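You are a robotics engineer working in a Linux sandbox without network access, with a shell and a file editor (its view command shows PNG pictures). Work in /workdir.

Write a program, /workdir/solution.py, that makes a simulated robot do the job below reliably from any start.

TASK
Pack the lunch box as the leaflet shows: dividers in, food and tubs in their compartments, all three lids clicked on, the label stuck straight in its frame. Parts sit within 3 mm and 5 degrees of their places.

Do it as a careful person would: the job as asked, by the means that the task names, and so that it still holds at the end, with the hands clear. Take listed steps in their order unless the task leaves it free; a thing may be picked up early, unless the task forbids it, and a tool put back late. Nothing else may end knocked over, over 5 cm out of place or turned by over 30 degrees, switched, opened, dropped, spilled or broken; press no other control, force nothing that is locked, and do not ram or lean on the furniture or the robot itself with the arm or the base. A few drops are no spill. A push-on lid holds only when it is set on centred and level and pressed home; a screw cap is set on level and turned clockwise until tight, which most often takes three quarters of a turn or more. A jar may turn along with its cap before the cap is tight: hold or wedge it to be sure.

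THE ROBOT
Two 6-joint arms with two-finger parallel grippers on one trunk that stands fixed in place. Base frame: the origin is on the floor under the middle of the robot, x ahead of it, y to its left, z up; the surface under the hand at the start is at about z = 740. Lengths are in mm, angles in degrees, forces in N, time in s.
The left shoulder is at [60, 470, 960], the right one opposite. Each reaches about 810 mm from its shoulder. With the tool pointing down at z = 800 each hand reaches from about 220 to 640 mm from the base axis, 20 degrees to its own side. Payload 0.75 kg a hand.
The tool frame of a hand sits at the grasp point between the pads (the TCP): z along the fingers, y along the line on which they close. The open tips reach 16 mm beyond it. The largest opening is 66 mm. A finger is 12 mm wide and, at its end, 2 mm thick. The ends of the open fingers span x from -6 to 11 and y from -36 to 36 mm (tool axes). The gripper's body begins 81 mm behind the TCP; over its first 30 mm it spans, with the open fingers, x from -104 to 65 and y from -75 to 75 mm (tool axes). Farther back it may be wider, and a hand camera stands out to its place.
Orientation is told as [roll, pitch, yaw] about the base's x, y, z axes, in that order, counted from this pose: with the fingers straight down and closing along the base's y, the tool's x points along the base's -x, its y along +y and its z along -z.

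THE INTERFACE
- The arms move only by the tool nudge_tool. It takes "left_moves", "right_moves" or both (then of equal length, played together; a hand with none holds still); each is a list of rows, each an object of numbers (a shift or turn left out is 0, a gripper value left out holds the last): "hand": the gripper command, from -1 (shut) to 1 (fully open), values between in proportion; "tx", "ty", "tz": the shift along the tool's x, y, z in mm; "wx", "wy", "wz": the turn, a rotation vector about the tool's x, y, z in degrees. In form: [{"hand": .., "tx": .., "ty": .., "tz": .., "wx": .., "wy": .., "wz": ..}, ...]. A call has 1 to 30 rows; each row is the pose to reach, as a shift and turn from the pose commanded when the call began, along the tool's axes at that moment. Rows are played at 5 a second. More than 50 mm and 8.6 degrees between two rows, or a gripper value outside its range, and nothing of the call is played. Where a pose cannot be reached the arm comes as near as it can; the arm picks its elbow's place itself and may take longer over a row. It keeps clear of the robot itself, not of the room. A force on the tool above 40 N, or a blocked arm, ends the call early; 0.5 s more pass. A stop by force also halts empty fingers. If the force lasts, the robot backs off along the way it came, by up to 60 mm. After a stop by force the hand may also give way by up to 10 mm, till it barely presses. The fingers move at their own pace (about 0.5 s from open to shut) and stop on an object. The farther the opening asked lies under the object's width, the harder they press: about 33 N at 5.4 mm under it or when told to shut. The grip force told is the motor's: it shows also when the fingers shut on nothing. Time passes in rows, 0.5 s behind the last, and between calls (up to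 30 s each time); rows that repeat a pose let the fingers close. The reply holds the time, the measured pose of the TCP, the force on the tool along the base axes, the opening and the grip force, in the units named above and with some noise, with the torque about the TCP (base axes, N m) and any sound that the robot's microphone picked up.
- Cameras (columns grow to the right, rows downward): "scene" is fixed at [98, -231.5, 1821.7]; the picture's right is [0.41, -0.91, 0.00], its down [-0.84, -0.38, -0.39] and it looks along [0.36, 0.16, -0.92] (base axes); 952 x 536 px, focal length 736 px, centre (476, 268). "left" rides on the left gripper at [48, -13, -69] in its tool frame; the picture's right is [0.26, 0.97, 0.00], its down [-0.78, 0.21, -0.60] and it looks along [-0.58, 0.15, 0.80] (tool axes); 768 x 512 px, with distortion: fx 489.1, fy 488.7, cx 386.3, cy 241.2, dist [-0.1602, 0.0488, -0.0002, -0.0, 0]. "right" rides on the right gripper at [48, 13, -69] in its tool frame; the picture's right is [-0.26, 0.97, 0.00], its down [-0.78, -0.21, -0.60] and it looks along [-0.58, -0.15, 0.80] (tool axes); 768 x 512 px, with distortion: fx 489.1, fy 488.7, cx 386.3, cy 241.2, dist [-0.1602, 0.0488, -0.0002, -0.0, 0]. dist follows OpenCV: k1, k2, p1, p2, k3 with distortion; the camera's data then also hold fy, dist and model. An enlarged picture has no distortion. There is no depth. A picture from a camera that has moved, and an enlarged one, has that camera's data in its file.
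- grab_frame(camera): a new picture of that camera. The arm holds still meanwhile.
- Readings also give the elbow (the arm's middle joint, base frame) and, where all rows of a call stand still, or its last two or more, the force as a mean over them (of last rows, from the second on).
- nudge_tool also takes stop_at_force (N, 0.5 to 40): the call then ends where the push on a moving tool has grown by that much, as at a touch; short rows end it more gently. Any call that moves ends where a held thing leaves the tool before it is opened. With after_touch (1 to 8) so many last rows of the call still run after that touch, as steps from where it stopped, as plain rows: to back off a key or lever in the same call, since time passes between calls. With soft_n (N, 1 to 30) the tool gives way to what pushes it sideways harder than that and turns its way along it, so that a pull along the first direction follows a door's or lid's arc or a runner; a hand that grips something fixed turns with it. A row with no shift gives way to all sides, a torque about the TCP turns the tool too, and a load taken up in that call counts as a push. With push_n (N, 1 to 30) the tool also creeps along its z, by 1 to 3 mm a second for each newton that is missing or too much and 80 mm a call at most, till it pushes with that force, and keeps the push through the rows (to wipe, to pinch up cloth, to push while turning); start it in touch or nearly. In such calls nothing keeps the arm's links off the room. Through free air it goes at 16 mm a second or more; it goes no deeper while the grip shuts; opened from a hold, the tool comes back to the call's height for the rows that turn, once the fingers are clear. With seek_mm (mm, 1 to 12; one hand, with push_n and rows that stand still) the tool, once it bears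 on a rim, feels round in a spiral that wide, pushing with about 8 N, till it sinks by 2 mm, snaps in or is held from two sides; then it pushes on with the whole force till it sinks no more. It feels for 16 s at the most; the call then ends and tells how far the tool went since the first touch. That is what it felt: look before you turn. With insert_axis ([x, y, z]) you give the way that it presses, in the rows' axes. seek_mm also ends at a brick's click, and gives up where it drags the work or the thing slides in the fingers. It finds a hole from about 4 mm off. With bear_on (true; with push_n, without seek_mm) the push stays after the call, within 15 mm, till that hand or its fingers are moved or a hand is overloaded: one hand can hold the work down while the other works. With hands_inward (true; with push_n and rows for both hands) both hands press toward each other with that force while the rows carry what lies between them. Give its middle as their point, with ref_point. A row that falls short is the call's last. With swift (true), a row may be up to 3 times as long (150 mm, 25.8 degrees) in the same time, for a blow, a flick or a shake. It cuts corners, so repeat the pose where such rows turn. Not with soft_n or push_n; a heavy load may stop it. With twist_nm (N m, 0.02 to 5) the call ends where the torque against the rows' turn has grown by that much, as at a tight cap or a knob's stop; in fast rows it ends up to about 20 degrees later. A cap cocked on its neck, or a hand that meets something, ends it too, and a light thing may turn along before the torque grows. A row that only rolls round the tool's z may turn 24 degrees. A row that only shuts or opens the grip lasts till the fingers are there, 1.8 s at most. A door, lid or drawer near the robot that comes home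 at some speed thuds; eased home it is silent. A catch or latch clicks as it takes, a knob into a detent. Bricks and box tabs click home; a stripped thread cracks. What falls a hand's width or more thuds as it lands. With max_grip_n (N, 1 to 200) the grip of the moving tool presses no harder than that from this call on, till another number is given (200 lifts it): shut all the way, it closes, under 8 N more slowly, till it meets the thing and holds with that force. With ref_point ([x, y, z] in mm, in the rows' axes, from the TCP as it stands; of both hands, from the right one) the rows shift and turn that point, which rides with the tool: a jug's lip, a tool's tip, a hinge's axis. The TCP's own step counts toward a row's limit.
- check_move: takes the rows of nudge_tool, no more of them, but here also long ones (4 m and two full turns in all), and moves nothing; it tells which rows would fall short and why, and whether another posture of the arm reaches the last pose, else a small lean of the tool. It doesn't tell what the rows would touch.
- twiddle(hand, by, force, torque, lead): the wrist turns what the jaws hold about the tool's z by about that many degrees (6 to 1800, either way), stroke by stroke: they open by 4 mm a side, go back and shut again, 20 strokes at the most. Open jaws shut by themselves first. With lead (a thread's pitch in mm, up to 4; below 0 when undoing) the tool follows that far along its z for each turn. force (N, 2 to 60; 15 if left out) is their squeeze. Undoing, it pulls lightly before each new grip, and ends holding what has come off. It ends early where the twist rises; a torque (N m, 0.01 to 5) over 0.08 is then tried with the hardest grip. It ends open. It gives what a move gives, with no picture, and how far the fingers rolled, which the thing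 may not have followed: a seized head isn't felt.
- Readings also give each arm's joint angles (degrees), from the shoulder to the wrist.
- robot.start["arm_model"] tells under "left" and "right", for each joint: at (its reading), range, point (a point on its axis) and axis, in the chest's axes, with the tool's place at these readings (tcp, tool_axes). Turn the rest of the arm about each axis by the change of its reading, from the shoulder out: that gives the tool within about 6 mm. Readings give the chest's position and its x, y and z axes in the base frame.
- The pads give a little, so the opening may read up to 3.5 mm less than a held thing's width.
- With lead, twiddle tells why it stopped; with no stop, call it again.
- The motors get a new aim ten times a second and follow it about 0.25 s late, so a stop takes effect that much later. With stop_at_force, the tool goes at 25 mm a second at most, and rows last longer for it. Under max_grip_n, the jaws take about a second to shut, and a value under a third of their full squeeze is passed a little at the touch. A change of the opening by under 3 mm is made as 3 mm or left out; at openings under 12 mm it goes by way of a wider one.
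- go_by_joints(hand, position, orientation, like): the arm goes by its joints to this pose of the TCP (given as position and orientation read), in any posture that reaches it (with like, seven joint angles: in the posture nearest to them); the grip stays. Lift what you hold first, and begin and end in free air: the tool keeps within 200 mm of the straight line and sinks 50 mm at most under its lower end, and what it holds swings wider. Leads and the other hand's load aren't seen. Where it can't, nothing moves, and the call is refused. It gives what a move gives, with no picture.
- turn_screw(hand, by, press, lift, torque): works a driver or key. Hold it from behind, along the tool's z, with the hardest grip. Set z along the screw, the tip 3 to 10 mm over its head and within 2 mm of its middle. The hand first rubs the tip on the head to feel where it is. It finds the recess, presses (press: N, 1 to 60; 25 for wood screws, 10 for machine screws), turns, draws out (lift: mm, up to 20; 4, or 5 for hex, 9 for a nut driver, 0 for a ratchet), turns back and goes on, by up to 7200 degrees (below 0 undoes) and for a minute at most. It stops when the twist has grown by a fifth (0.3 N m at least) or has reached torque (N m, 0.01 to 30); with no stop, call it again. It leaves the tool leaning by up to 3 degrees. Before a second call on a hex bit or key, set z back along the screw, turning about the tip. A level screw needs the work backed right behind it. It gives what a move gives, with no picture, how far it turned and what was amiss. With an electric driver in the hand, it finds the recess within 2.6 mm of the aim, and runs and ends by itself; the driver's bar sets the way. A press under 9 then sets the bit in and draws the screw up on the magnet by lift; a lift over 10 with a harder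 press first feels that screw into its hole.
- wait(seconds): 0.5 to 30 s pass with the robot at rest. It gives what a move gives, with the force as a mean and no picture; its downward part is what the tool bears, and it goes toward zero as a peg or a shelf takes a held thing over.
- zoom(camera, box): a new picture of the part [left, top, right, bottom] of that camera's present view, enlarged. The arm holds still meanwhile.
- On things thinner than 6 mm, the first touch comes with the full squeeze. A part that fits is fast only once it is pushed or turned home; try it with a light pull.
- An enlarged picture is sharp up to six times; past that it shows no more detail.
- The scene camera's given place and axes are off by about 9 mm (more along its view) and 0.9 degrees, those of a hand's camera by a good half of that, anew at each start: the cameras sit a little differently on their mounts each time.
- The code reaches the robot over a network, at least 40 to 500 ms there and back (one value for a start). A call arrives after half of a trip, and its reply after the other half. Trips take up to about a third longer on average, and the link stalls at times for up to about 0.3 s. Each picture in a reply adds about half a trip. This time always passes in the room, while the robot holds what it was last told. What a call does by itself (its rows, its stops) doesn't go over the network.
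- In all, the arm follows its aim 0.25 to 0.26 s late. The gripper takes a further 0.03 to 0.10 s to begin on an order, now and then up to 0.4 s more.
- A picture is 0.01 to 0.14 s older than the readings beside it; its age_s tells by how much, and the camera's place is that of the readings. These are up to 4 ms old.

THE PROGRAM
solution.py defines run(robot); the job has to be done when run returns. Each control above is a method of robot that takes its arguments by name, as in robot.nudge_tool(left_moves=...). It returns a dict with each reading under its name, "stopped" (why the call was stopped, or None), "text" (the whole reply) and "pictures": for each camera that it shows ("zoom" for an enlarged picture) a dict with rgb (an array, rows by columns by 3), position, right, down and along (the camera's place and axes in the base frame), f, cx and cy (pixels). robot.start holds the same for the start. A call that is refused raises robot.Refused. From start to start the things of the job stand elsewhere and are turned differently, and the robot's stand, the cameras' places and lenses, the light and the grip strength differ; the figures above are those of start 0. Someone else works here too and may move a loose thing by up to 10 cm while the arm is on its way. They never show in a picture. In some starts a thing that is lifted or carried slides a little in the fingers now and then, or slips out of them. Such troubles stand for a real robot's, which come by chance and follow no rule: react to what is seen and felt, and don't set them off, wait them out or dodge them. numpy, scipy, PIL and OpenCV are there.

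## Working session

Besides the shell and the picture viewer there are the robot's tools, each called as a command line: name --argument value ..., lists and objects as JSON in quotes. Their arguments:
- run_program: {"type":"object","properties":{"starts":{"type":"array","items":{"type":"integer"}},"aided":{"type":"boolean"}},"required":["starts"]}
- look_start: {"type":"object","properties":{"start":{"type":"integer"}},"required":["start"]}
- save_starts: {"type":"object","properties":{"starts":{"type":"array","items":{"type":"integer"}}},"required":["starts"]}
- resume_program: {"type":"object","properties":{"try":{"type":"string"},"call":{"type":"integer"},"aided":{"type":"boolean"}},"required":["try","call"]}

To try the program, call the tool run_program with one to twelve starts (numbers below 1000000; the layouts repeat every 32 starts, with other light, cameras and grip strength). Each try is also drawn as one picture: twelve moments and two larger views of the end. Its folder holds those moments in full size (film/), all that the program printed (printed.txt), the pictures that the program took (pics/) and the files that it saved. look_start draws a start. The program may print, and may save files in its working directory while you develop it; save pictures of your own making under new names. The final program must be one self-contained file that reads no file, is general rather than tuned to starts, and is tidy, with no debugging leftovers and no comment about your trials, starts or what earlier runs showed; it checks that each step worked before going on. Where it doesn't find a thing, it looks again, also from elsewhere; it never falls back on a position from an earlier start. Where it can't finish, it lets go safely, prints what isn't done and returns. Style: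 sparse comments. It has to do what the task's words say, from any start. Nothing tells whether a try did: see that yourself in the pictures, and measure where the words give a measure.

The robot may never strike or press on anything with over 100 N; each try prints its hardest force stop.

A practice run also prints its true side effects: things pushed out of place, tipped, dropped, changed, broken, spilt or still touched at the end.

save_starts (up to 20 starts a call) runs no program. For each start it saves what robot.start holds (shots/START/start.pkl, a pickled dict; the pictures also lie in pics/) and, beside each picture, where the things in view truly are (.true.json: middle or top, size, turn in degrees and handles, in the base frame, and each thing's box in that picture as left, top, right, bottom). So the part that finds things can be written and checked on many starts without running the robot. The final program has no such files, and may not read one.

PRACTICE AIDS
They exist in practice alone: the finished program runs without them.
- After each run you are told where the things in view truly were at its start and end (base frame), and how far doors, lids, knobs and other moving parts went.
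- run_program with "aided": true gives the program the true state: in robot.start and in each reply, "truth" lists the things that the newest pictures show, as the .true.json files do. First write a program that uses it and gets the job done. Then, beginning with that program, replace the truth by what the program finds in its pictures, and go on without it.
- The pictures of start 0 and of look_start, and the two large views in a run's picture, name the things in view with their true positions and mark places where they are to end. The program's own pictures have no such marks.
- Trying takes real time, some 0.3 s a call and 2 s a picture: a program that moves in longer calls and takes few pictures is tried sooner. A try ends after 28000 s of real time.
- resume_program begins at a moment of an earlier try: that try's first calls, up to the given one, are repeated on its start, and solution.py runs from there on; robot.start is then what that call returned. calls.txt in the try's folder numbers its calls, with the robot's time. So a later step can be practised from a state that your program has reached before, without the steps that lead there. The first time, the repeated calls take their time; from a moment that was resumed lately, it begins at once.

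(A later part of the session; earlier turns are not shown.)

```bash
cd /workdir && cat $(ls -d runs/* | tail -1)/dev.txt | tr -s ' '
```

```text
scene [ 8.42 -6.53 9.6 0.42 0.45 -0.63] 190 190
[ 1.15 -0.38 0.37 -1.69 -1.59 -0.33 2.99 2.93 1.65 -0.55 -1.11 -0.08 -1.6 ] 
 [-0.23 -0.05 -0.28 0.17 0.47 -0.55 -0.36 -3.74 -5.29 13.66 0.03 -0.23 -0.83] 
box [ 350.3 -178.47 740. ] -86.17694787119652 [0.27 0.72 0.46 0.14 0.24 0.32] [0.16 0.9 0.72 0.14 0.32 0.19] [1.2 1. 0.8] [1.08 0.99 0.94]
[29.51 4.56 17.81 4.05 7.29 14.45 1.47 1.07 3.08 1.09 69.4 1.88 1.63 2.26 2.17 3.77 2.72 5.43 2.21 2.5 1.53 0.94 1.02 2.39 0.77 1.04 1.46]
slotA False 6 [-0.68 0.32 -0.9 0.02 0.05 0.26]
slotB True 4 [-0.31 -0. 0.42 -0.04 0.07 0.13]
skip slotC [354.51 -26.05 854.69]
rackA False 6 [-0.61 0.29 -1.25 -0.18 0.19 -0.19]
rackB False 6 [-0.39 -0.38 -1.52 -0.15 0.13 0.25]
labelA True 4 [-0.14 -0.31 0.01 0.01 -0.37 -0.04]
labelB False 6 [ 1.33 0.46 0.64 0.36 -0.41 -0.14]
labelC False 6 [-0.34 0.49 -0.66 0.02 -0.07 0. ]
bigA False 6 [ 0.57 -0.08 0.12 -0.01 -0.18 0.17]
bigB False 6 [-0.35 -0.48 0.07 -0.16 -0.19 -0.4 ]
bigC False 6 [-1.68 -0.42 -0.56 0.05 0.38 -0.19]
radish tubA False 6 [-0.77 -1.48 -0.26 -0.17 0.03 -0.18]
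radish tubB False 6 [-3.21 1.45 -2.87 0.11 0.56 0.31]
skip round tub lidA [549.73 130.35 869.42]
round tub lidB False 6 [ 0.28 0.37 -0.59 0.09 -0.1 -0.14]
trayA False 6 [ 1.06 -0.95 -1.73 -0.22 -0.23 -0.25]
trayB False 6 [-0.99 0.61 -3.62 0.61 0.52 -0.17]
real 249 s, cpu 6 s
```

```bash
cd /workdir; ls; ls src dev runs; wc -l src/* dev/*.py; cat src/10_core.py
```

```text
__pycache__
dev
pics
runs
shots
solution.py
src
start0
v
dev:
base0.py
build.sh
cal0.pkl
cal0.py
cal1.py
cal2.py
fing.py
kin0.py
lib.py
m.py
sheet.py
stiff.py
stiff2.py
vis0.py
wrap.py
x_survey.py

runs:
003_start0
004_start0
005_start0
005_start12
005_start3
006_start3
007_start2

src:
10_core.py
20_arm.py
30_calib.py
60_job.py
  254 src/10_core.py
  201 src/20_arm.py
  200 src/30_calib.py
   73 src/60_job.py
   66 dev/base0.py
   23 dev/cal0.py
   30 dev/cal1.py
   31 dev/cal2.py
   46 dev/fing.py
   28 dev/kin0.py
   45 dev/lib.py
    7 dev/m.py
   16 dev/sheet.py
   25 dev/stiff.py
   15 dev/stiff2.py
   72 dev/vis0.py
   27 dev/wrap.py
   50 dev/x_survey.py
 1209 total
"""Packs the lunch box: dividers, food, tubs, three lids and the label."""
import itertools

import cv2
import numpy as np
from scipy.ndimage import gaussian_filter1d, map_coordinates, maximum_filter1d

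TABLE = 740.0
UP = np.array([0.0, 0.0, 1.0])
DOWNWARD = np.diag([-1.0, 1.0, -1.0])


class Failed(Exception):
    pass


def unit(v):
    v = np.asarray(v, float)
    return v / (np.linalg.norm(v, axis=-1, keepdims=True) + 1e-12)


def norm(v):
    return float(np.linalg.norm(v))


def wrap(angle, period=360.0):
    return (angle + period / 2) % period - period / 2


def rot(vector):
    """Rotation matrix of a rotation vector in degrees."""
    return cv2.Rodrigues(np.radians(np.asarray(vector, float)))[0]


def rotvec(R):
    sine = np.array([R[2, 1] - R[1, 2], R[0, 2] - R[2, 0], R[1, 0] - R[0, 1]]) / 2
    angle = np.arctan2(norm(sine), (np.trace(R) - 1) / 2)
    if angle > 3.0:
        return np.degrees(cv2.Rodrigues(np.ascontiguousarray(R))[0].ravel())
    return np.degrees(angle) * unit(sine)


def rx(angle):
    return rot([angle, 0, 0])


def ry(angle):
    return rot([0, angle, 0])


def rz(angle):
    return rot([0, 0, angle])


def bearing(v):
    return float(np.degrees(np.arctan2(v[1], v[0])))


def heading(angle):
    return np.array([np.cos(np.radians(angle)), np.sin(np.radians(angle)), 0.0])


class Pose:
    def __init__(self, p=(0, 0, 0), R=np.eye(3)):
        self.p, self.R = np.array(p, float), np.array(R, float)

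    def __mul__(self, other):
        return Pose(self.p + self.R @ other.p, self.R @ other.R)

    def __call__(self, points):
        return np.asarray(points, float) @ self.R.T + self.p

    def inv(self):
        return Pose(-self.R.T @ self.p, self.R.T)

    def shifted(self, shift):
        return Pose(self.p + shift, self.R)

    def up(self, height):
        return self.shifted(UP * height)

    def nudged(self, x):
        """Shifted by x[:3] and turned about its own origin by x[3:], in the outer axes."""
        return Pose(self.p + x[:3], rot(x[3:6]) @ self.R)

    def to(self, other):
        return np.r_[other.p - self.p, rotvec(other.R @ self.R.T)]

    def toward(self, other, part):
        return self.nudged(self.to(other) * part)

    @property
    def yaw(self):
        return bearing(self.R[:, 0])

    @property
    def tilt(self):
        return float(np.degrees(np.arccos(np.clip(self.R[2, 2], -1, 1))))


def standing(x, y, z, yaw=0.0):
    return Pose([x, y, z], rz(yaw))


def solve(residual, x, sigma, mean=None, scale=None, rounds=4):
    """Gauss-Newton with a Gaussian prior and, given a scale, Cauchy weights. Returns x and the data's information."""
    x = np.array(x, float)
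    mean = np.zeros(len(x)) if mean is None else mean
    prior = 1 / np.asarray(sigma, float) ** 2
    for _ in range(rounds):
        r = residual(x)
        J = np.column_stack([(residual(x + step) - r) / 0.01 for step in 0.01 * np.eye(len(x))])
        dx = np.zeros(len(x))
        for _ in range(1 if scale is None else 4):
            w = np.ones(len(r)) if scale is None else 1 / (1 + ((r + J @ dx) / scale) ** 2)
            info = J.T @ (J * w[:, None])
            dx = -np.linalg.solve(info + np.diag(prior), J.T @ (w * r) + prior * (x - mean))
        x += dx
        if np.abs(dx).max() < 0.02:
            break
    return x, info


# ---------------------------------------------------------------- pictures

def told_pose(picture):
    u, _, vt = np.linalg.svd(np.array([picture["right"], picture["down"], picture["along"]], float).T)
    return Pose(picture["position"], u @ vt)


class View:
    """A picture with the calibrated pose of its camera."""

    def __init__(self, picture, pose, white=(1, 1, 1)):
        self.pose = pose
        self.rgb = picture["rgb"].astype(np.float32) / np.float32(white)
        self.f = np.array([picture["f"], picture.get("fy", picture["f"])], float)
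        self.centre = np.array([picture["cx"], picture["cy"]], float)
        self.dist = np.array(picture.get("dist", np.zeros(5)), float)
        self.size = np.array(self.rgb.shape[1::-1])
        self.grey = self.rgb.mean(2)
        self.hidden = np.zeros(self.grey.shape, bool)

    def warp(self, r2):
        return 1 + r2 * (self.dist[0] + r2 * (self.dist[1] + r2 * self.dist[4]))

    def project(self, points, pose=None):
        pose = pose or self.pose
        local = (np.asarray(points, float) - pose.p) @ pose.R
        xy = local[..., :2] / np.maximum(local[..., 2:], 1.0)
        return xy * self.warp(np.minimum((xy ** 2).sum(-1, keepdims=True), 2.0)) * self.f + self.centre

    def rays(self, uv):
        seen = xy = (np.asarray(uv, float) - self.centre) / self.f
        for _ in range(10):
            xy = seen / self.warp((xy ** 2).sum(-1, keepdims=True))
        return unit(np.concatenate([xy, np.ones_like(xy[..., :1])], -1) @ self.pose.R.T)

    def on_level(self, uv, z):
        rays = self.rays(uv)
        return self.pose.p + rays * (z - self.pose.p[2]) / np.minimum(rays[..., 2:], -0.05)

    def sample(self, image, uv, outside=np.nan):
        return map_coordinates(image, [uv[..., 1], uv[..., 0]], order=1, cval=outside)

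    def shows(self, points, margin=3):
        uv = self.project(points)
        inside = ((uv >= margin) & (uv < self.size - 1 - margin)).all(-1)
        col, row = np.moveaxis(np.clip(np.round(uv), 0, self.size - 1).astype(int), -1, 0)
        return inside & ~self.hidden[row, col]

    def pixels_per_mm(self, point):
        return self.f[0] / max((point - self.pose.p) @ self.pose.R[:, 2], 20.0)

    def flat(self, image, centre, half, z, step):
        """The image as seen from above on the level z; rows run along x, columns along y."""
        xs, ys = (c + np.arange(-h, h + step / 2, step) for c, h in zip(centre, np.broadcast_to(half, 2)))
        grid = np.stack(np.broadcast_arrays(xs[:, None], ys[None], z), -1)
        blur = step * self.pixels_per_mm(grid[len(xs) // 2, len(ys) // 2]) / 2.5
        if blur > 0.6:
            image = cv2.GaussianBlur(image, (0, 0), blur)
        top = cv2.remap(image, self.project(grid).astype(np.float32), None, cv2.INTER_LINEAR,
                        borderMode=cv2.BORDER_REPLICATE)
        return top, self.shows(grid, 1), grid

    def edges(self, image, outline, reach, least, pose=None):
        """Where the image falls, going outward, within reach pixels of each point of an outline."""
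        points, outward, along = outline
        uv = self.project(points, pose)
        tangent = unit(self.project(points + 0.3 * along, pose) - uv)
        normal = tangent[:, ::-1] * [1, -1]
        normal *= np.where(((self.project(points + 0.3 * outward, pose) - uv) * normal).sum(1) < 0, -1, 1)[:, None]
        offsets = np.arange(-reach - 3, reach + 3.01, 0.5)
        line = uv[:, None] + offsets[None, :, None] * normal[:, None]
        profile = self.sample(image, line)
        unseen = np.isnan(profile) | (self.sample(self.hidden.view(np.uint8), line, 1) > 0)
        fall = -2 * gaussian_filter1d(np.nan_to_num(profile), 1.5, axis=1, order=1)
        unseen = maximum_filter1d(unseen, 11, axis=1)
        fall[unseen] = 0
        peak = (fall > np.roll(fall, 1, 1)) & (fall >= np.roll(fall, -1, 1)) & (np.abs(offsets) <= reach)
        best = np.clip((fall * peak * (1 - 0.5 * (offsets / (reach + 1)) ** 2)).argmax(1), 1, len(offsets) - 2)
        k = np.arange(len(best))
        a, b, c = fall[k, best - 1], fall[k, best], fall[k, best + 1]
        found = peak[k, best] & (b > least) & (a > 0) & (c > 0)
        offset = offsets[best] + np.clip(0.25 * (a - c) / np.minimum(a - 2 * b + c, -1e-9), -0.5, 0.5)
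        return found, uv + offset[:, None] * normal, normal, ~unseen[:, len(offsets) // 2]


def segment(start, end, outward, step):
    start, end = np.array(start, float), np.array(end, float)
    n = max(2, int(norm(end - start) / step) + 1)
    return np.stack([np.linspace(start, end, n), np.tile(outward, (n, 1)), np.tile(unit(end - start), (n, 1))])


def joined(parts):
    return np.concatenate(list(parts), 1)


def rectangle(a, b, z, corner, step):
    return joined([segment([corner - a, s * b, z], [a - corner, s * b, z], [0, s, 0], step) for s in (1, -1)]
                  + [segment([s * a, corner - b, z], [s * a, b - corner, z], [s, 0, 0], step) for s in (1, -1)])


def circle(radius, z, n=60):
    outward = np.array([heading(a) for a in np.arange(n) * 360 / n])
    return np.stack([outward * radius + UP * z, outward, np.cross(UP, outward)])


def placed(pose, outline):
    return np.stack([pose(outline[0]), outline[1] @ pose.R.T, outline[2] @ pose.R.T])


def fit_edges(parts, sigma, reaches, x=None):
    """Fits parameters so that outlines meet the edges in pictures.

    Each part is (view, image, least step, outline as a function of the parameters). Returns the parameters,
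    their information, how many points lie on an edge and how many are in sight.
    """
    x = np.zeros(len(sigma)) if x is None else x
    info, hits, in_sight = np.zeros((len(x), len(x))), 0, 0
    for reach in reaches:
        marks = [view.edges(image, outline(x), reach, least) for view, image, least, outline in parts]
        scale = max(0.6, reach / 5)

        def residual(y):
            return np.concatenate([((part[0].project(part[3](y)[0][ok]) - uv[ok]) * normal[ok]).sum(1)
                                   for part, (ok, uv, normal, _) in zip(parts, marks)]) / scale

        in_sight = sum(int(mark[3].sum()) for mark in marks)
        if sum(mark[0].sum() for mark in marks) < 4:
            return x, 0 * info, 0, in_sight
        x, info = solve(residual, x, sigma, scale=1.0, rounds=2)
        hits = int((np.abs(residual(x)) < 2).sum())
    return x, info, hits, in_sight
```

```bash
cd /workdir; cat src/20_arm.py
```

```text
# ---------------------------------------------------------------- arms

JOINTS = [0, 1, 3, 4, 5, 6]
# Half the play that friction leaves between a joint and its command, in degrees.
PLAY = np.array([0.27, 0.7, 0.48, 0.08, 0.18, 0.38])
PARKED = np.array([-55.0, -25.0, 113.0, 0.0, 92.0, 0.0])
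OPENING = 66.0


class Arm:
    """One arm. Poses are true ones unless called told; joint angles are as read."""

    def __init__(self, robot, side):
        self.robot, self.side = robot, side
        model = robot.start["arm_model"][side]
        points = np.array(model["point"], float)
        self.sense = 1 if model["axis"][0][2] > 0 else -1
        self.shoulder = points[1] + np.round(robot.start["chest position"])
        self.upper, self.fore = norm(points[3] - points[1]), norm(points[5] - points[3])
        self.hand = norm(model["tcp"] - points[5])
        elbow = points[3] - points[1]
        self.crook = np.degrees(np.arctan2(elbow @ heading(self.sense * model["at"][0]), elbow[2])) - model["at"][1]
        self.limits = np.array(model["range"], float)[JOINTS]
        self.offset = np.zeros(6)
        self.rise = 0.0
        self.read(robot.start)
        self.command = self.q.copy()
        self.told_mount = self.told(self.q).inv() * told_pose(robot.start["pictures"][side])
        self.mount = self.told_mount
        self.play = PLAY.copy()
        self.white = np.ones(3)
        self.gap = OPENING

    def told(self, q):
        swing = rz(self.sense * q[0])
        fore = swing @ ry(q[1] + q[2])
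        R = fore @ rz(self.sense * q[3]) @ ry(q[4]) @ rz(self.sense * q[5])
        upper = swing @ ry(q[1] + self.crook)
        return Pose(self.shoulder + self.upper * upper[:, 2] + self.fore * fore[:, 2] + self.hand * R[:, 2], R)

    def told_joints(self, pose, near):
        """The joint angles nearest to near, and by how far the wrist stays inside the arm's reach."""
        wrist = pose.p - self.hand * pose.R[:, 2] - self.shoulder
        span = norm(wrist)
        spare = self.upper + self.fore - span
        span = np.clip(span, 50, self.upper + self.fore - 0.01)
        lift = np.degrees(np.arccos((self.upper ** 2 + span ** 2 - self.fore ** 2) / (2 * self.upper * span)))
        bend = np.degrees(np.arccos((span ** 2 - self.upper ** 2 - self.fore ** 2) / (2 * self.upper * self.fore)))
        swing = bearing(wrist)
        shoulder = np.degrees(np.arctan2(norm(wrist[:2]), wrist[2])) - lift - self.crook
        elbow = bend + self.crook
        M = (rz(swing) @ ry(shoulder + elbow)).T @ pose.R
        options = []
        for s in (1, -1):
            roll = bearing(s * M[:2, 2])
            pitch = s * np.degrees(np.arccos(np.clip(M[2, 2], -1, 1)))
            spin = bearing(((rz(roll) @ ry(pitch)).T @ M)[:, 0])
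            options.append(np.array([self.sense * swing, shoulder, elbow, self.sense * roll, pitch, self.sense * spin]))
        return min(options, key=lambda q: abs(wrap(q[3] - near[3]))), spare

    def forward(self, q):
        return self.told(q + self.offset).up(self.rise)

    def joints(self, pose, near=None, spare=8.0, margin=4.0):
        """Joint angles for a pose, or None where it is out of reach."""
        q, left = self.told_joints(pose.up(-self.rise), np.zeros(6) if near is None else near)
        q = q - self.offset
        inside = (q > self.limits[:, 0] + margin) & (q < self.limits[:, 1] - margin)
        return q if left >= spare and inside.all() else None

    def read(self, reply):
        roll, pitch, yaw = reply[self.side + "_orientation"]
        pose = Pose(reply[self.side + "_position"], rz(yaw) @ ry(pitch) @ rx(roll) @ DOWNWARD)
        angles = np.array(reply[self.side + "_joint angles"], float)[JOINTS]
        self.q = self.told_joints(pose, angles)[0] if abs(angles[4]) > 8 else angles
        self.width = reply[self.side + "_width"]
        self.force = np.array(reply[self.side + "_ft_force"], float)
        self.reply = reply

    @property
    def pose(self):
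        return self.forward(self.q)

    def play_at(self, q):
        """The shoulder's friction grows with its load."""
        wrist = self.upper * np.sin(np.radians(q[1] + self.crook)) + self.fore * np.sin(np.radians(q[1] + q[2]))
        return self.play * [1, 0.2 + 0.8 * abs(wrist) / 450, 1, 1, 1, 1]

    def send(self, commands, gap=None, **options):
        """Plays joint commands as rows. Returns whether all were played."""
        if gap is not None:
            self.gap = gap
        steps, last = [], self.command
        for command in commands:
            change = self.told(last).to(self.told(command))
            n = int(max(norm(change[:3]) / 45, norm(change[3:]) / 8)) + 1
            steps += [last + (command - last) * k / n for k in range(1, n + 1)]
            last = command
        for first in range(0, len(steps), 30):
            base, rows = self.told(self.command).inv(), []
            for command in steps[first:first + 30]:
                step = base * self.told(command)
                row = dict(zip(("tx", "ty", "tz", "wx", "wy", "wz"), map(float, np.r_[step.p, rotvec(step.R)])))
                rows.append(row if gap is None else dict(row, hand=float(np.clip(2 * gap / OPENING - 1, -1, 1))))
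            reply = self.robot.nudge_tool(**{self.side + "_moves": rows}, **options)
            self.read(reply)
            if reply["stopped"] or "out of reach" in reply["text"]:
                self.command = self.q.copy()
                return False
            self.command = steps[first:first + 30][-1].copy()
        return True

    def track(self, path, gap=None, free=True, **options):
        """Follows joint angles, leading each joint by its play. In free air the lead is checked against the readings."""
        lead, last, commands = self.command - self.q, self.q, []
        lead = np.clip(lead, -self.play_at(last), self.play_at(last))
        for q in path:
            lead = lead + (np.sign(q - last) * self.play_at(q) - lead) * np.minimum(1, np.abs(q - last) / 0.06)
            commands.append(q + lead)
            last = q
        start = self.q
        done = self.send(commands, gap, **options)
        if done and free:
            play, lag = self.play_at(self.q), self.command - self.q
            sliding = (np.abs(self.q - start) > 0.1) & (np.abs(lead) > 0.9 * play)
            self.command = self.q + np.where(sliding, (lag + lead) / 2, np.clip(lag, -1.2 * play, 1.2 * play))
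        return done

    def line(self, goal, speed=120.0, start=None):
        """Joint angles along a straight line, easing in and out."""
        start = start or self.pose
        change = start.to(goal)
        path, near = [], self.q
        for part in eased(max(norm(change[:3]) / speed, norm(change[3:]) / (speed / 4))):
            near = self.joints(start.nudged(change * part), near, 0.5, 0.0)
            if near is None:
                raise Failed("the %s hand can't reach along a straight line" % self.side)
            path.append(near)
        return path

    def go(self, goal, speed=120.0, gap=None, **options):
        return self.track(self.line(goal, speed), gap, **options)

    def swing(self, q, gap=None):
        """Goes by the joints; for free air."""
        change = self.pose.to(self.forward(q))
        seconds = max(norm(change[:3]) / 200, np.abs(q - self.q).max() / 38)
        return self.track([self.q + (q - self.q) * part for part in eased(seconds)], gap)

    def settle(self, goal, within=0.6, point=(0, 0, 0), tries=6):
        """Corrects in free air until a point of the tool is where the goal has it."""
        target = self.joints(goal, self.q, 0.5, 0.0)
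        if target is None:
            raise Failed("the %s hand can't reach its place" % self.side)
        for _ in range(tries):
            error = max(norm(self.pose(point) - goal(point)), 1.6 * norm(self.pose.to(goal)[3:]))
            if error <= within:
                return True
            miss = target - self.q
            miss[np.abs(miss) < within * np.array([0.035, 0.035, 0.05, 0.15, 0.12, 0.25])] = 0
            self.track([self.q + miss * part for part in eased(np.abs(miss).max() / 5)])
        return False

    def feel_play(self):
        """Measures the joints' play by moving them to and fro."""
        home, lags = self.command.copy(), []
        for sense in (1, -1, 1):
            goal = home + sense * 2.0 * np.array([1, -1, 1, 1, -1, 1])
            self.send([self.command + (goal - self.command) * part for part in np.linspace(0.1, 1, 10)])
            lags.append(self.command - self.q)
        first = (lags[0] + lags[2]) / 2
        felt = np.abs(first - lags[1]) / 2 / (self.play_at(self.q) / self.play)
        self.play = np.clip(0.7 * felt + 0.3 * PLAY, 0.5 * PLAY, 1.8 * PLAY)
        self.command = self.command - (first + lags[1]) / 2

    def set_gap(self, gap, force=200.0):
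        """Opens or shuts the fingers while the arm holds still."""
        self.relax()
        self.send([self.command] * 2, gap, max_grip_n=force)
        return self.width

    def relax(self):
        self.send([self.q.copy()])

    def picture(self):
        picture = self.robot.grab_frame(camera=self.side)["pictures"][self.side]
        if abs(self.q[4]) > 8:
            self.q = self.told_joints(told_pose(picture) * self.told_mount.inv(), self.q)[0]
        return picture


def eased(seconds):
    """Parts of a way, one a row, for a move that would take this long at its top speed."""
    if seconds <= 0.2:
        return np.array([1.0]) if seconds < 0.05 else np.array([0.7, 1.0])
    ramp = [0.3, 0.65] if seconds > 0.6 else [0.5]
    tail = [0.7, 0.42, 0.2, 0.07] if seconds > 0.6 else [0.5, 0.15]
    steps = np.array(ramp + [1.0] * max(0, int(np.ceil(5 * seconds - sum(ramp) - sum(tail)))) + tail)
    return np.cumsum(steps) / steps.sum()
```

```bash
cd /workdir; cat src/30_calib.py; cat src/60_job.py; cat dev/lib.py dev/wrap.py dev/build.sh dev/x_survey.py dev/m.py
```

```text
# ---------------------------------------------------------------- calibration

BOX = np.array([123.0, 88.5, 50.0])
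RIM = rectangle(BOX[0], BOX[1], BOX[2], 12, 4)


def finger_outline(width, side):
    """The edges of the fingers' last 30 mm that the hand's camera sees against the room, in tool axes."""
    parts = []
    for s in (-1, 1):
        y = width / 2
        if width > 55 or (s != side and width > 12):
            parts.append(segment([-2.15, s * (y + 0.27), 14], [-11.27, s * (y + 2.71), -12], [-1, 0, 0], 2))
            parts.append(segment([0, s * (y + 0.08), 16], [5, s * (y + 0.08), 16.42], [0, 0, 1], 1))
        parts.append(segment([8.88, s * (y + 2.39), 14], [14.18, s * (y + 13.9), -12], [0.3, s, 0], 2))
    return joined(parts)


def darkness(view):
    return -np.minimum(view.rgb.max(2), 120)


def dark_mask(view):
    level = cv2.blur(view.rgb.max(2), (3, 3))
    return cv2.dilate((level < 0.27 * np.percentile(level, 80)).astype(np.uint8), np.ones((5, 5))) > 0


def best_shift(view, image, outline, reach, turn):
    """The turn of the camera that best lays an outline on the picture's edges, by trying all."""
    smooth = cv2.GaussianBlur(image, (0, 0), 3)
    clear = cv2.erode((~view.hidden).astype(np.uint8), np.ones((9, 9)), borderValue=0)
    grad = [cv2.Sobel(smooth, cv2.CV_32F, 1 - k, k) * clear for k in (0, 1)]
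    cap = np.percentile(np.hypot(*grad), 96)
    shifts = np.array(list(itertools.product(np.arange(-reach, reach + 1, 4), repeat=2)))
    best = (-np.inf, None)
    for roll in np.arange(-turn, turn + 0.1, 1.5):
        pose = view.pose * Pose(R=rz(roll))
        uv = view.project(outline[0], pose)
        normal = view.edges(image, outline, 1, 0, pose)[2]
        col, row = np.moveaxis(np.clip(np.round(uv + shifts[:, None]), 0, view.size - 1).astype(int), -1, 0)
        score = np.clip(-grad[0][row, col] * normal[:, 0] - grad[1][row, col] * normal[:, 1], -cap / 2, cap).sum(1)
        if score.max() > best[0]:
            du, dv = np.degrees(shifts[score.argmax()] / view.f)
            best = (score.max(), pose * Pose(R=rot([dv, -du, 0])))
    return best[1]


def fit_camera(view, image, outline, least, reaches, sigma):
    """The camera's pose from known edges: pose, information, points on an edge, points in sight."""
    start = view.pose
    x, info, hits, in_sight = fit_edges(
        [(view, image, least, lambda y: placed(start * start.nudged(y).inv(), outline))], sigma, reaches)
    return start.nudged(x), info, hits, in_sight


def rim_outline(box, eye):
    """The rim's outer edge, less the sides that are seen from outside and so have no clear edge."""
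    rim = placed(box, RIM)
    return rim[:, ((eye - rim[0]) * rim[1]).sum(1) < 0]


def softened(info, shift, turn):
    """A square root of a pose's information, given that the pose itself is only known so well."""
    floor = np.diag(np.repeat([shift, turn], 3) ** 2)
    return np.linalg.cholesky(np.linalg.inv(np.linalg.inv(info + 1e-6 * np.eye(6)) + floor)).T


def table_tint(view, box):
    """The camera's colour cast, from the grey table round the box."""
    points = box(joined(rectangle(BOX[0] + d, BOX[1] + d, 0, 0, 4) for d in (20, 35, 50, 70))[0])
    uv = view.project(points[view.shows(points)])
    colours = np.column_stack([view.sample(view.rgb[..., k], uv) for k in range(3)])
    colours = colours[(colours.max(1) > 0.45 * np.percentile(colours.max(1), 75)) & (colours.max(1) < 240)]
    tints = colours / colours.mean(1, keepdims=True)
    tint = np.median(tints, 0)
    for _ in range(4):
        distance = np.abs(tints - tint).max(1)
        tint = np.median(tints[distance <= np.percentile(distance, 50)], 0)
    return tint


class Calibration:
    """Joint offsets, camera mounts and the box's pose, from pictures of the box's rim and of the fingers."""
    ARM_SIGMA = [1.5, 0.3, 0.3, 2.5, 2.0, 3.0, 1.0, 6, 6, 6, 0.7, 0.7, 0.7]

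    def __init__(self, arms, box):
        self.arms, self.box = arms, box
        self.first_box = box
        self.x = np.zeros(29)
        self.sightings, self.mounts = [], []

    def apply(self, x):
        for arm, part in zip(self.arms, (x[:13], x[13:26])):
            arm.offset, arm.rise, arm.mount = part[:6], part[6], arm.told_mount.nudged(part[7:])
        self.box = self.first_box.nudged(np.r_[x[26:28], 0, 0, 0, x[28]])

    def errors(self, x):
        self.apply(x)
        errors = []
        for arm, q, seen, axes, weight in self.sightings:
            error = seen.to(self.box.inv() * arm.forward(q) * arm.mount)
            errors.append(weight @ np.r_[axes @ error[:3], axes @ error[3:]])
        return np.array(errors + [weight @ seen.to(arm.mount) for arm, seen, weight in self.mounts])

    def update(self):
        self.x = solve(lambda x: self.errors(x).ravel(), self.x, 2 * self.ARM_SIGMA + [20, 20, 2], scale=4.0)[0]
        self.apply(self.x)

    def see_fingers(self, arm, picture, rough):
        view = View(picture, arm.mount)
        outline, image = finger_outline(arm.width, np.sign(arm.told_mount.p[1])), darkness(view)
        trials = []
        for shift in itertools.product(*[(0, -6, 6) if rough else (0,)] * 3):
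            view.pose = arm.mount.shifted(np.array(shift, float))
            trials.append(fit_camera(view, image, outline, 4, (25, 12, 6, 3, 2) if rough else (8, 3, 2),
                                     [6, 6, 6, 0.7, 0.7, 0.7]))
            pose, info, hits, in_sight = trials[-1]
            if hits > 0.85 * in_sight:
                break
        pose, info, hits, in_sight = max(trials, key=lambda trial: trial[2])
        if hits > 0.6 * outline.shape[1]:
            self.mounts.append((arm, pose, softened(info, 0.15, 0.1)))
            self.update()

    def see_box(self, arm, picture, rough):
        view = View(picture, arm.pose * arm.mount)
        view.hidden = dark_mask(view)
        outline = rim_outline(self.box, view.pose.p)
        view.pose = best_shift(view, view.grey, outline, 72 if rough else 32, 7.5 if rough else 3)
        view.pose = fit_camera(view, view.grey, outline, 4, (14, 7), [10, 10, 10, 2, 2, 2])[0]
        pose, info, hits, in_sight = fit_camera(view, view.grey, outline, 4, (4, 2), [20, 20, 20, 4, 4, 4])
        if hits < max(35, 0.75 * in_sight):
            return False
        arm.white = table_tint(View(picture, pose), self.box)
        self.sightings.append((arm, arm.q.copy(), self.box.inv() * pose, self.box.R, softened(4 * info, 0.25, 0.08)))
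        self.update()
        return True

    def stations(self, arm, count):
        """Postures that show the box and between them tell most about the arm."""
        def camera(q, x):
            return arm.told(q + x[:6]) * arm.told_mount.nudged(x[6:])

        options, target = [], self.box.p + UP * 40
        outward = bearing(target - arm.shoulder)
        for turn, pitch, roll, distance in itertools.product((-120, -80, -40, 0, 40, 80, 120), (-35, -15, 5, 25),
                                                             (-22, 0, 22), (230, 300, 380, 450)):
            R = rz(outward + turn) @ ry(pitch) @ rx(roll) @ DOWNWARD
            sight = R @ arm.told_mount.R @ unit([0, -0.2, 1])
            tool = Pose(target - distance * sight - R @ arm.told_mount.p, R)
            q = arm.joints(tool, None, 20, 12)
            if q is None or q[4] < 25 or tool.p[2] < TABLE + 150 or tool.p[0] > self.box.p[0] + 90:
                continue
            if sight[2] > -0.56 or norm(tool.p[:2] - arm.shoulder[:2]) < 200:
                continue
            base = camera(q, np.zeros(12))
            J = np.column_stack([base.to(camera(q, step)) / 0.01 for step in 0.01 * np.eye(12)])
            options.append((q, J * np.repeat([1, 4], 3)[:, None] * 230 / distance))
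        info, chosen = np.diag(1 / np.delete(self.ARM_SIGMA, 6) ** 2), []
        for _ in range(min(count, len(options))):
            best = max(range(len(options)), key=lambda k: np.linalg.slogdet(info + options[k][1].T @ options[k][1])[1])
            q, J = options.pop(best)
            info += J.T @ J
            chosen.append(q)
        return sorted(chosen, key=lambda q: q[5])

    def run(self, arm, count=7):
        good = 0
        for k, q in enumerate(self.stations(arm, count)):
            arm.swing(q, gap=(OPENING, OPENING, 40, OPENING, 24)[k % 5])
            if k == 0:
                arm.feel_play()
            arm.relax()
            picture = arm.picture()
            self.see_fingers(arm, picture, rough=not any(seen[0] is arm for seen in self.mounts))
            good += self.see_box(arm, picture, rough=good < 3)
        if good < 4:
            raise Failed("the %s hand's camera doesn't make out the box" % arm.side)


def find_box(view):
    """The box in a wide view: an evenly bright rectangle of its size with darker ground all round."""
    step = 3.0
    top, seen, grid = view.flat(view.grey, (430, -100), (330, 480), TABLE + BOX[2], step)
    top = np.log(top + 5)
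    ground = np.median(top[seen & (top > np.percentile(top[seen], 45))])
    rough = np.abs(top - cv2.medianBlur(top, 5))
    top = np.clip(top - ground, -0.1, 0.45)
    offsets = np.stack(np.meshgrid(*[np.arange(-56, 57) * step] * 2, 0, indexing="ij"), -1)[:, :, 0]
    best = (-np.inf, None)
    for yaw in range(-90, 90, 3):
        beyond = (np.abs(offsets @ rz(yaw))[..., :2] - BOX[:2]).max(-1)
        inner, band, outer = (np.float32(m / m.sum()) for m in
                              (beyond < -25, (beyond < 0) & (beyond >= -9), (beyond > 3) & (beyond < 20)))
        score = cv2.filter2D(top, -1, (inner + band) / 2 - outer) - 12 * cv2.filter2D(rough, -1, inner)
        if score.max() > best[0]:
            best = (score.max(), standing(*grid.reshape(-1, 3)[score.argmax(), :2], TABLE, yaw))
    return best[1] if best[0] > 0.05 else None


# ---------------------------------------------------------------- the job

class Cell:
    """The robot with its calibrated cameras, and the box."""

    def __init__(self, robot):
        self.robot = robot
        self.right, self.left = self.arms = [Arm(robot, "right"), Arm(robot, "left")]
        self.scene_pose = told_pose(robot.start["pictures"]["scene"])
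        self.scene_white = np.ones(3)
        self.wide = None
        self.box = None

    def park(self, arm):
        if np.abs(arm.q - PARKED).max() < 5:
            return
        pose = arm.pose
        if pose.p[2] < TABLE + 170:
            arm.swing(self.raised(arm, TABLE + 190))
        arm.swing(PARKED)

    @staticmethod
    def raised(arm, z):
        """A posture with the tool at this height, drawn in as far as that takes."""
        pose = arm.pose
        inward = unit((arm.shoulder - pose.p) * [1, 1, 0])
        for back in range(0, 200, 10):
            q = arm.joints(pose.up(z - pose.p[2]).shifted(inward * back), arm.q, 3, 1)
            if q is not None:
                return q
        raise Failed("the %s hand can't rise" % arm.side)

    def scene(self, centre=None, half=None):
        """The scene camera's view, enlarged round a place if one is given."""
        if centre is None:
            self.wide = View(self.robot.grab_frame(camera="scene")["pictures"]["scene"], self.scene_pose,
                             self.scene_white)
            return self.wide
        corners = np.array(list(itertools.product((-half, half), (-half, half), (0, 50)))) + np.r_[centre[:2], TABLE]
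        uv = np.clip(self.wide.project(corners, self.scene_pose), 0, self.wide.size)
        if np.ptp(uv, axis=0).min() < 20:
            return self.wide
        reply = self.robot.zoom(camera="scene", box=[int(v) for v in np.r_[uv.min(0), uv.max(0)]])
        return View(reply["pictures"]["zoom"], self.scene_pose, self.scene_white)

    def glance(self, arm):
        picture = arm.picture()
        view = View(picture, arm.pose * arm.mount, arm.white)
        view.hidden = dark_mask(view)
        return view

    def calibrate(self):
        for arm in self.arms:
            self.park(arm)
        box = find_box(self.scene())
        if box is None:
            raise Failed("the box isn't in sight")
        self.scene_white = table_tint(self.wide, box)
        close = self.scene(box.p, 175)
        outline = rim_outline(box, close.pose.p)
        close.pose = best_shift(close, close.grey, placed(box, RIM), 20, 3)
        self.calibration = Calibration(self.arms, box)
        for arm in self.arms:
            self.calibration.run(arm)
            self.park(arm)
        self.box = self.calibration.box
        self.scene_pose = self.box * box.inv() * close.pose
        close.pose = self.scene_pose
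        close.pose, _, hits, in_sight = fit_camera(close, close.grey, placed(self.box, RIM), 3, (6, 3, 2, 2), [15, 15, 15, 1, 1, 1])
        print("scene", self.scene_pose.to(close.pose), hits, in_sight)
        self.scene_pose = self.wide.pose = close.pose
import sys, glob, pickle, os, json
sys.path.insert(0,'/workdir/dev')
exec(''.join(open(f).read() for f in sorted(glob.glob('/workdir/src/*.py'))), globals())
from sheet import sheet, save
np.set_printoptions(precision=2, suppress=True, linewidth=200)
def start(s): return pickle.load(open(f'/workdir/shots/{s}/start.pkl','rb'))
def truth(s):
    seen={}
    for c in ('scene','left','right'):
        for t in json.load(open(f'/workdir/shots/{s}/pics/000_{c}.true.json'))['things']: seen[(t['name'],tuple(t['centre']))]=t
    return list(seen.values())
def rundir(n):
    return sorted(glob.glob(f'/workdir/runs/{int(n):03d}_*'))[0] if str(n).isdigit() else sorted(glob.glob(f'/workdir/runs/{n}*'))[0]
def load(n):
    d=rundir(n); f=open(d+'/log.pkl','rb'); L=[]
    while True:
        try: L.append(pickle.load(f))
        except EOFError: break
    files=sorted(glob.glob(d+'/pics/*.png'),key=lambda s:int(os.path.basename(s).split('_')[0])); by={}
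    for x in files: by.setdefault(x.split('_')[-1][:-4],[]).append(x)
    for name,kw,r in L:
        for c,p in r['pictures'].items(): p['file']=by[c].pop(0)
    return L
def rgb(p):
    p=dict(p); p['rgb']=cv2.imread(p['file'])[...,::-1].copy(); return p
class Done(BaseException): pass
class Replay:
    class Refused(Exception): pass
    def __init__(s,n):
        s.L=load(n); s.n=0; s.start=s.get(0)
    def get(s,i):
        r=dict(s.L[i][2]); r['pictures']={c:rgb(p) for c,p in r['pictures'].items()}; return r
    def __getattr__(s,name):
        def call(**kw):
            s.n+=1
            if s.n>=len(s.L) or s.L[s.n][0]!=name: raise Done(f'diverged at {s.n} {name}')
            return s.get(s.n)
        return call
class Still:
    def __init__(s,st): s.start=st
def draw(view,P,col=(0,255,0),im=None,r=1):
    im=np.clip(view.rgb,0,255).astype(np.uint8) if im is None else im
    for u in view.project(np.reshape(P,(-1,3))):
        if np.abs(u).max()<5000: cv2.circle(im,tuple(np.round(u*16).astype(int).tolist()),int(16*r),col,-1,cv2.LINE_AA,4)
    return im


import pickle as _pickle, sys as _sys, traceback as _tb, time as _time
np.set_printoptions(precision=2, suppress=True, linewidth=200)
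class _Log:
    def __init__(s, robot):
        s._r = robot; s.start = robot.start; s.Refused = robot.Refused; s.n = 0
        s._f = open('log.pkl', 'wb'); s._put('start', {}, robot.start)
    def _put(s, name, kw, r):
        r = dict(r); r['pictures'] = {c: {k: v for k, v in p.items() if k != 'rgb'} for c, p in r.get('pictures', {}).items()}
        _pickle.dump((name, kw, r), s._f); s._f.flush()
    def __getattr__(s, name):
        def call(**kw):
            r = getattr(s._r, name)(**kw); s._put(name, kw, r); s.n += 1
            if r.get('stopped') or 'sound' in r['text'] or 'out of reach' in r['text']:
                print('   [call %d t=%s]' % (s.n, r.get('time_s')), r.get('stopped'), [l for l in r['text'].split('\n') if 'sound' in l or 'out of reach' in l])
            return r
        return call
_run = run
def run(robot):
    out = _sys.stdout; _sys.stdout = open('dev.txt', 'w', buffering=1); t0 = _time.time()
    try:
        _run(_Log(robot))
    except Exception:
        _tb.print_exc(file=_sys.stdout); print(_tb.format_exc()[-300:], file=out)
    finally:
        print('real %.0f s, cpu %.0f s' % (_time.time() - t0, _time.process_time())); _sys.stdout = out
#!/bin/bash
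# build.sh [extra dev files]: solution.py = src/* + dev wrapper + experiment
cd /workdir
cat src/*.py > solution.py
if [ "$1" != final ]; then cat "$@" dev/wrap.py >> solution.py; fi
python3 -m py_compile solution.py


def aim(arm, target, dist, yaw, pitch, roll=0):
    R = rz(yaw) @ ry(pitch) @ rx(roll) @ DOWNWARD
    return Pose(np.array(target) - dist * R @ arm.mount.R @ unit([0, -0.3, 1]) - R @ arm.mount.p, R)

def run(robot):
    c = Cell(robot); c.calibrate(); cal = c.calibration
    print(cal.x[:13], '\n', cal.x[13:26], '\nbox', c.box.p, c.box.yaw, c.right.play, c.left.play, c.right.white, c.scene_white)
    print(np.linalg.norm(cal.errors(cal.x), axis=1)); cal.apply(cal.x)
    T = {t['name']: t for t in robot.start['truth']}
    shots = []
    def shot(arm, tag, *a, box=(224, 0, 544, 213)):
        pose = aim(arm, *a); q = arm.joints(pose)
        if q is None or pose.p[2] < 815: print('skip', tag, pose.p); return
        if np.abs(q - arm.q).max() > 25: arm.swing(c.raised(arm, max(arm.pose.p[2], 930))); arm.swing(arm.joints(pose.up(40)) if arm.joints(pose.up(40)) is not None else q, gap=66)
        arm.swing(q); n = robot.n; ok = arm.settle(pose); print(tag, ok, robot.n - n, pose.to(arm.pose)); arm.relax()
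        shots.append((tag, arm.picture(), arm.pose * arm.mount))
        if box: shots.append((tag + 'z', robot.zoom(camera=arm.side, box=list(box))['pictures']['zoom'], arm.pose * arm.mount))
    R, L = c.right, c.left
    for n, h in (('cream lunch box', 170), ('long divider', 150), ('lunch box label', 90)):
        v = c.scene(np.array(T[n]['centre']), h); shots.append(('s_' + n, robot._last, v.pose)) if False else None
    b = c.box
    shot(R, 'slotA', b([0, 0, 30]) + [85, 40, 0], 190, 0, 0)
    shot(R, 'slotB', b([0, 0, 30]) + [0, 120, 0], 190, 90, 0)
    shot(R, 'slotC', b([0, 0, 30]) + [0, 120, 0], 170, 90, 25)
    d = np.array(T['short divider']['centre'])
    shot(R, 'rackA', d, 300, 0, 0, box=(184, 0, 584, 266))
    shot(R, 'rackB', d + [0, -50, 0], 220, 80, 0, box=(184, 0, 584, 266))
    l = np.array(T['lunch box label']['centre'])
    shot(R, 'labelA', l, 190, 0, 10)
    shot(R, 'labelB', l, 220, -40, -25)
    shot(R, 'labelC', l, 240, 10, -38)
    lid = np.array([b.p[0] - 30, b.p[1] - 320, 745])
    shot(R, 'bigA', lid, 330, 0, 15, box=(134, 0, 634, 333))
    shot(R, 'bigB', lid, 280, -70, 0, box=(134, 0, 634, 333))
    shot(R, 'bigC', lid, 280, 70, 0, box=(134, 0, 634, 333))
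    c.park(R)
    for n in ('radish tub', 'round tub lid'):
        shot(L, n + 'A', T[n]['centre'], 190, -30, 10)
        shot(L, n + 'B', T[n]['centre'], 220, -30, -25)
    shot(L, 'trayA', T['glazed rib']['centre'], 280, -30, 15, box=None)
    shot(L, 'trayB', T['glazed rib']['centre'], 280, -110, 0, box=None)
    # the right gripper seen by the left camera
    L.swing(L.joints(aim(L, [300, -60, 960], 330, -65, -48)))
    R.swing(R.joints(Pose([300, -60, 900], DOWNWARD)))
    for yaw in (0, 25, 70, 115, 160, 205, -20, -65):
        R.swing(R.joints(Pose([300, -60, 900], rz(yaw) @ DOWNWARD))); R.relax()
        shots.append(('grip%d' % yaw, L.picture(), L.pose * L.mount, R.pose))
    _pickle.dump([(s[0], s[1], *[(p.p, p.R) for p in s[2:]]) for s in shots] + [('box', None, (b.p, b.R)), ('scene', None, (c.scene_pose.p, c.scene_pose.R))], open('shots.pkl', 'wb'))
import sys,cv2,numpy as np
sys.path.insert(0,'/workdir/dev')
from sheet import sheet,save
# usage: m.py out cols scale files...
out,cols,scale=sys.argv[1],int(sys.argv[2]),float(sys.argv[3])
fs=sys.argv[4:]
save(out,sheet([cv2.imread(f)[...,::-1].copy() for f in fs],cols,scale,[f.split('/')[-1][:-4] for f in fs]))
```

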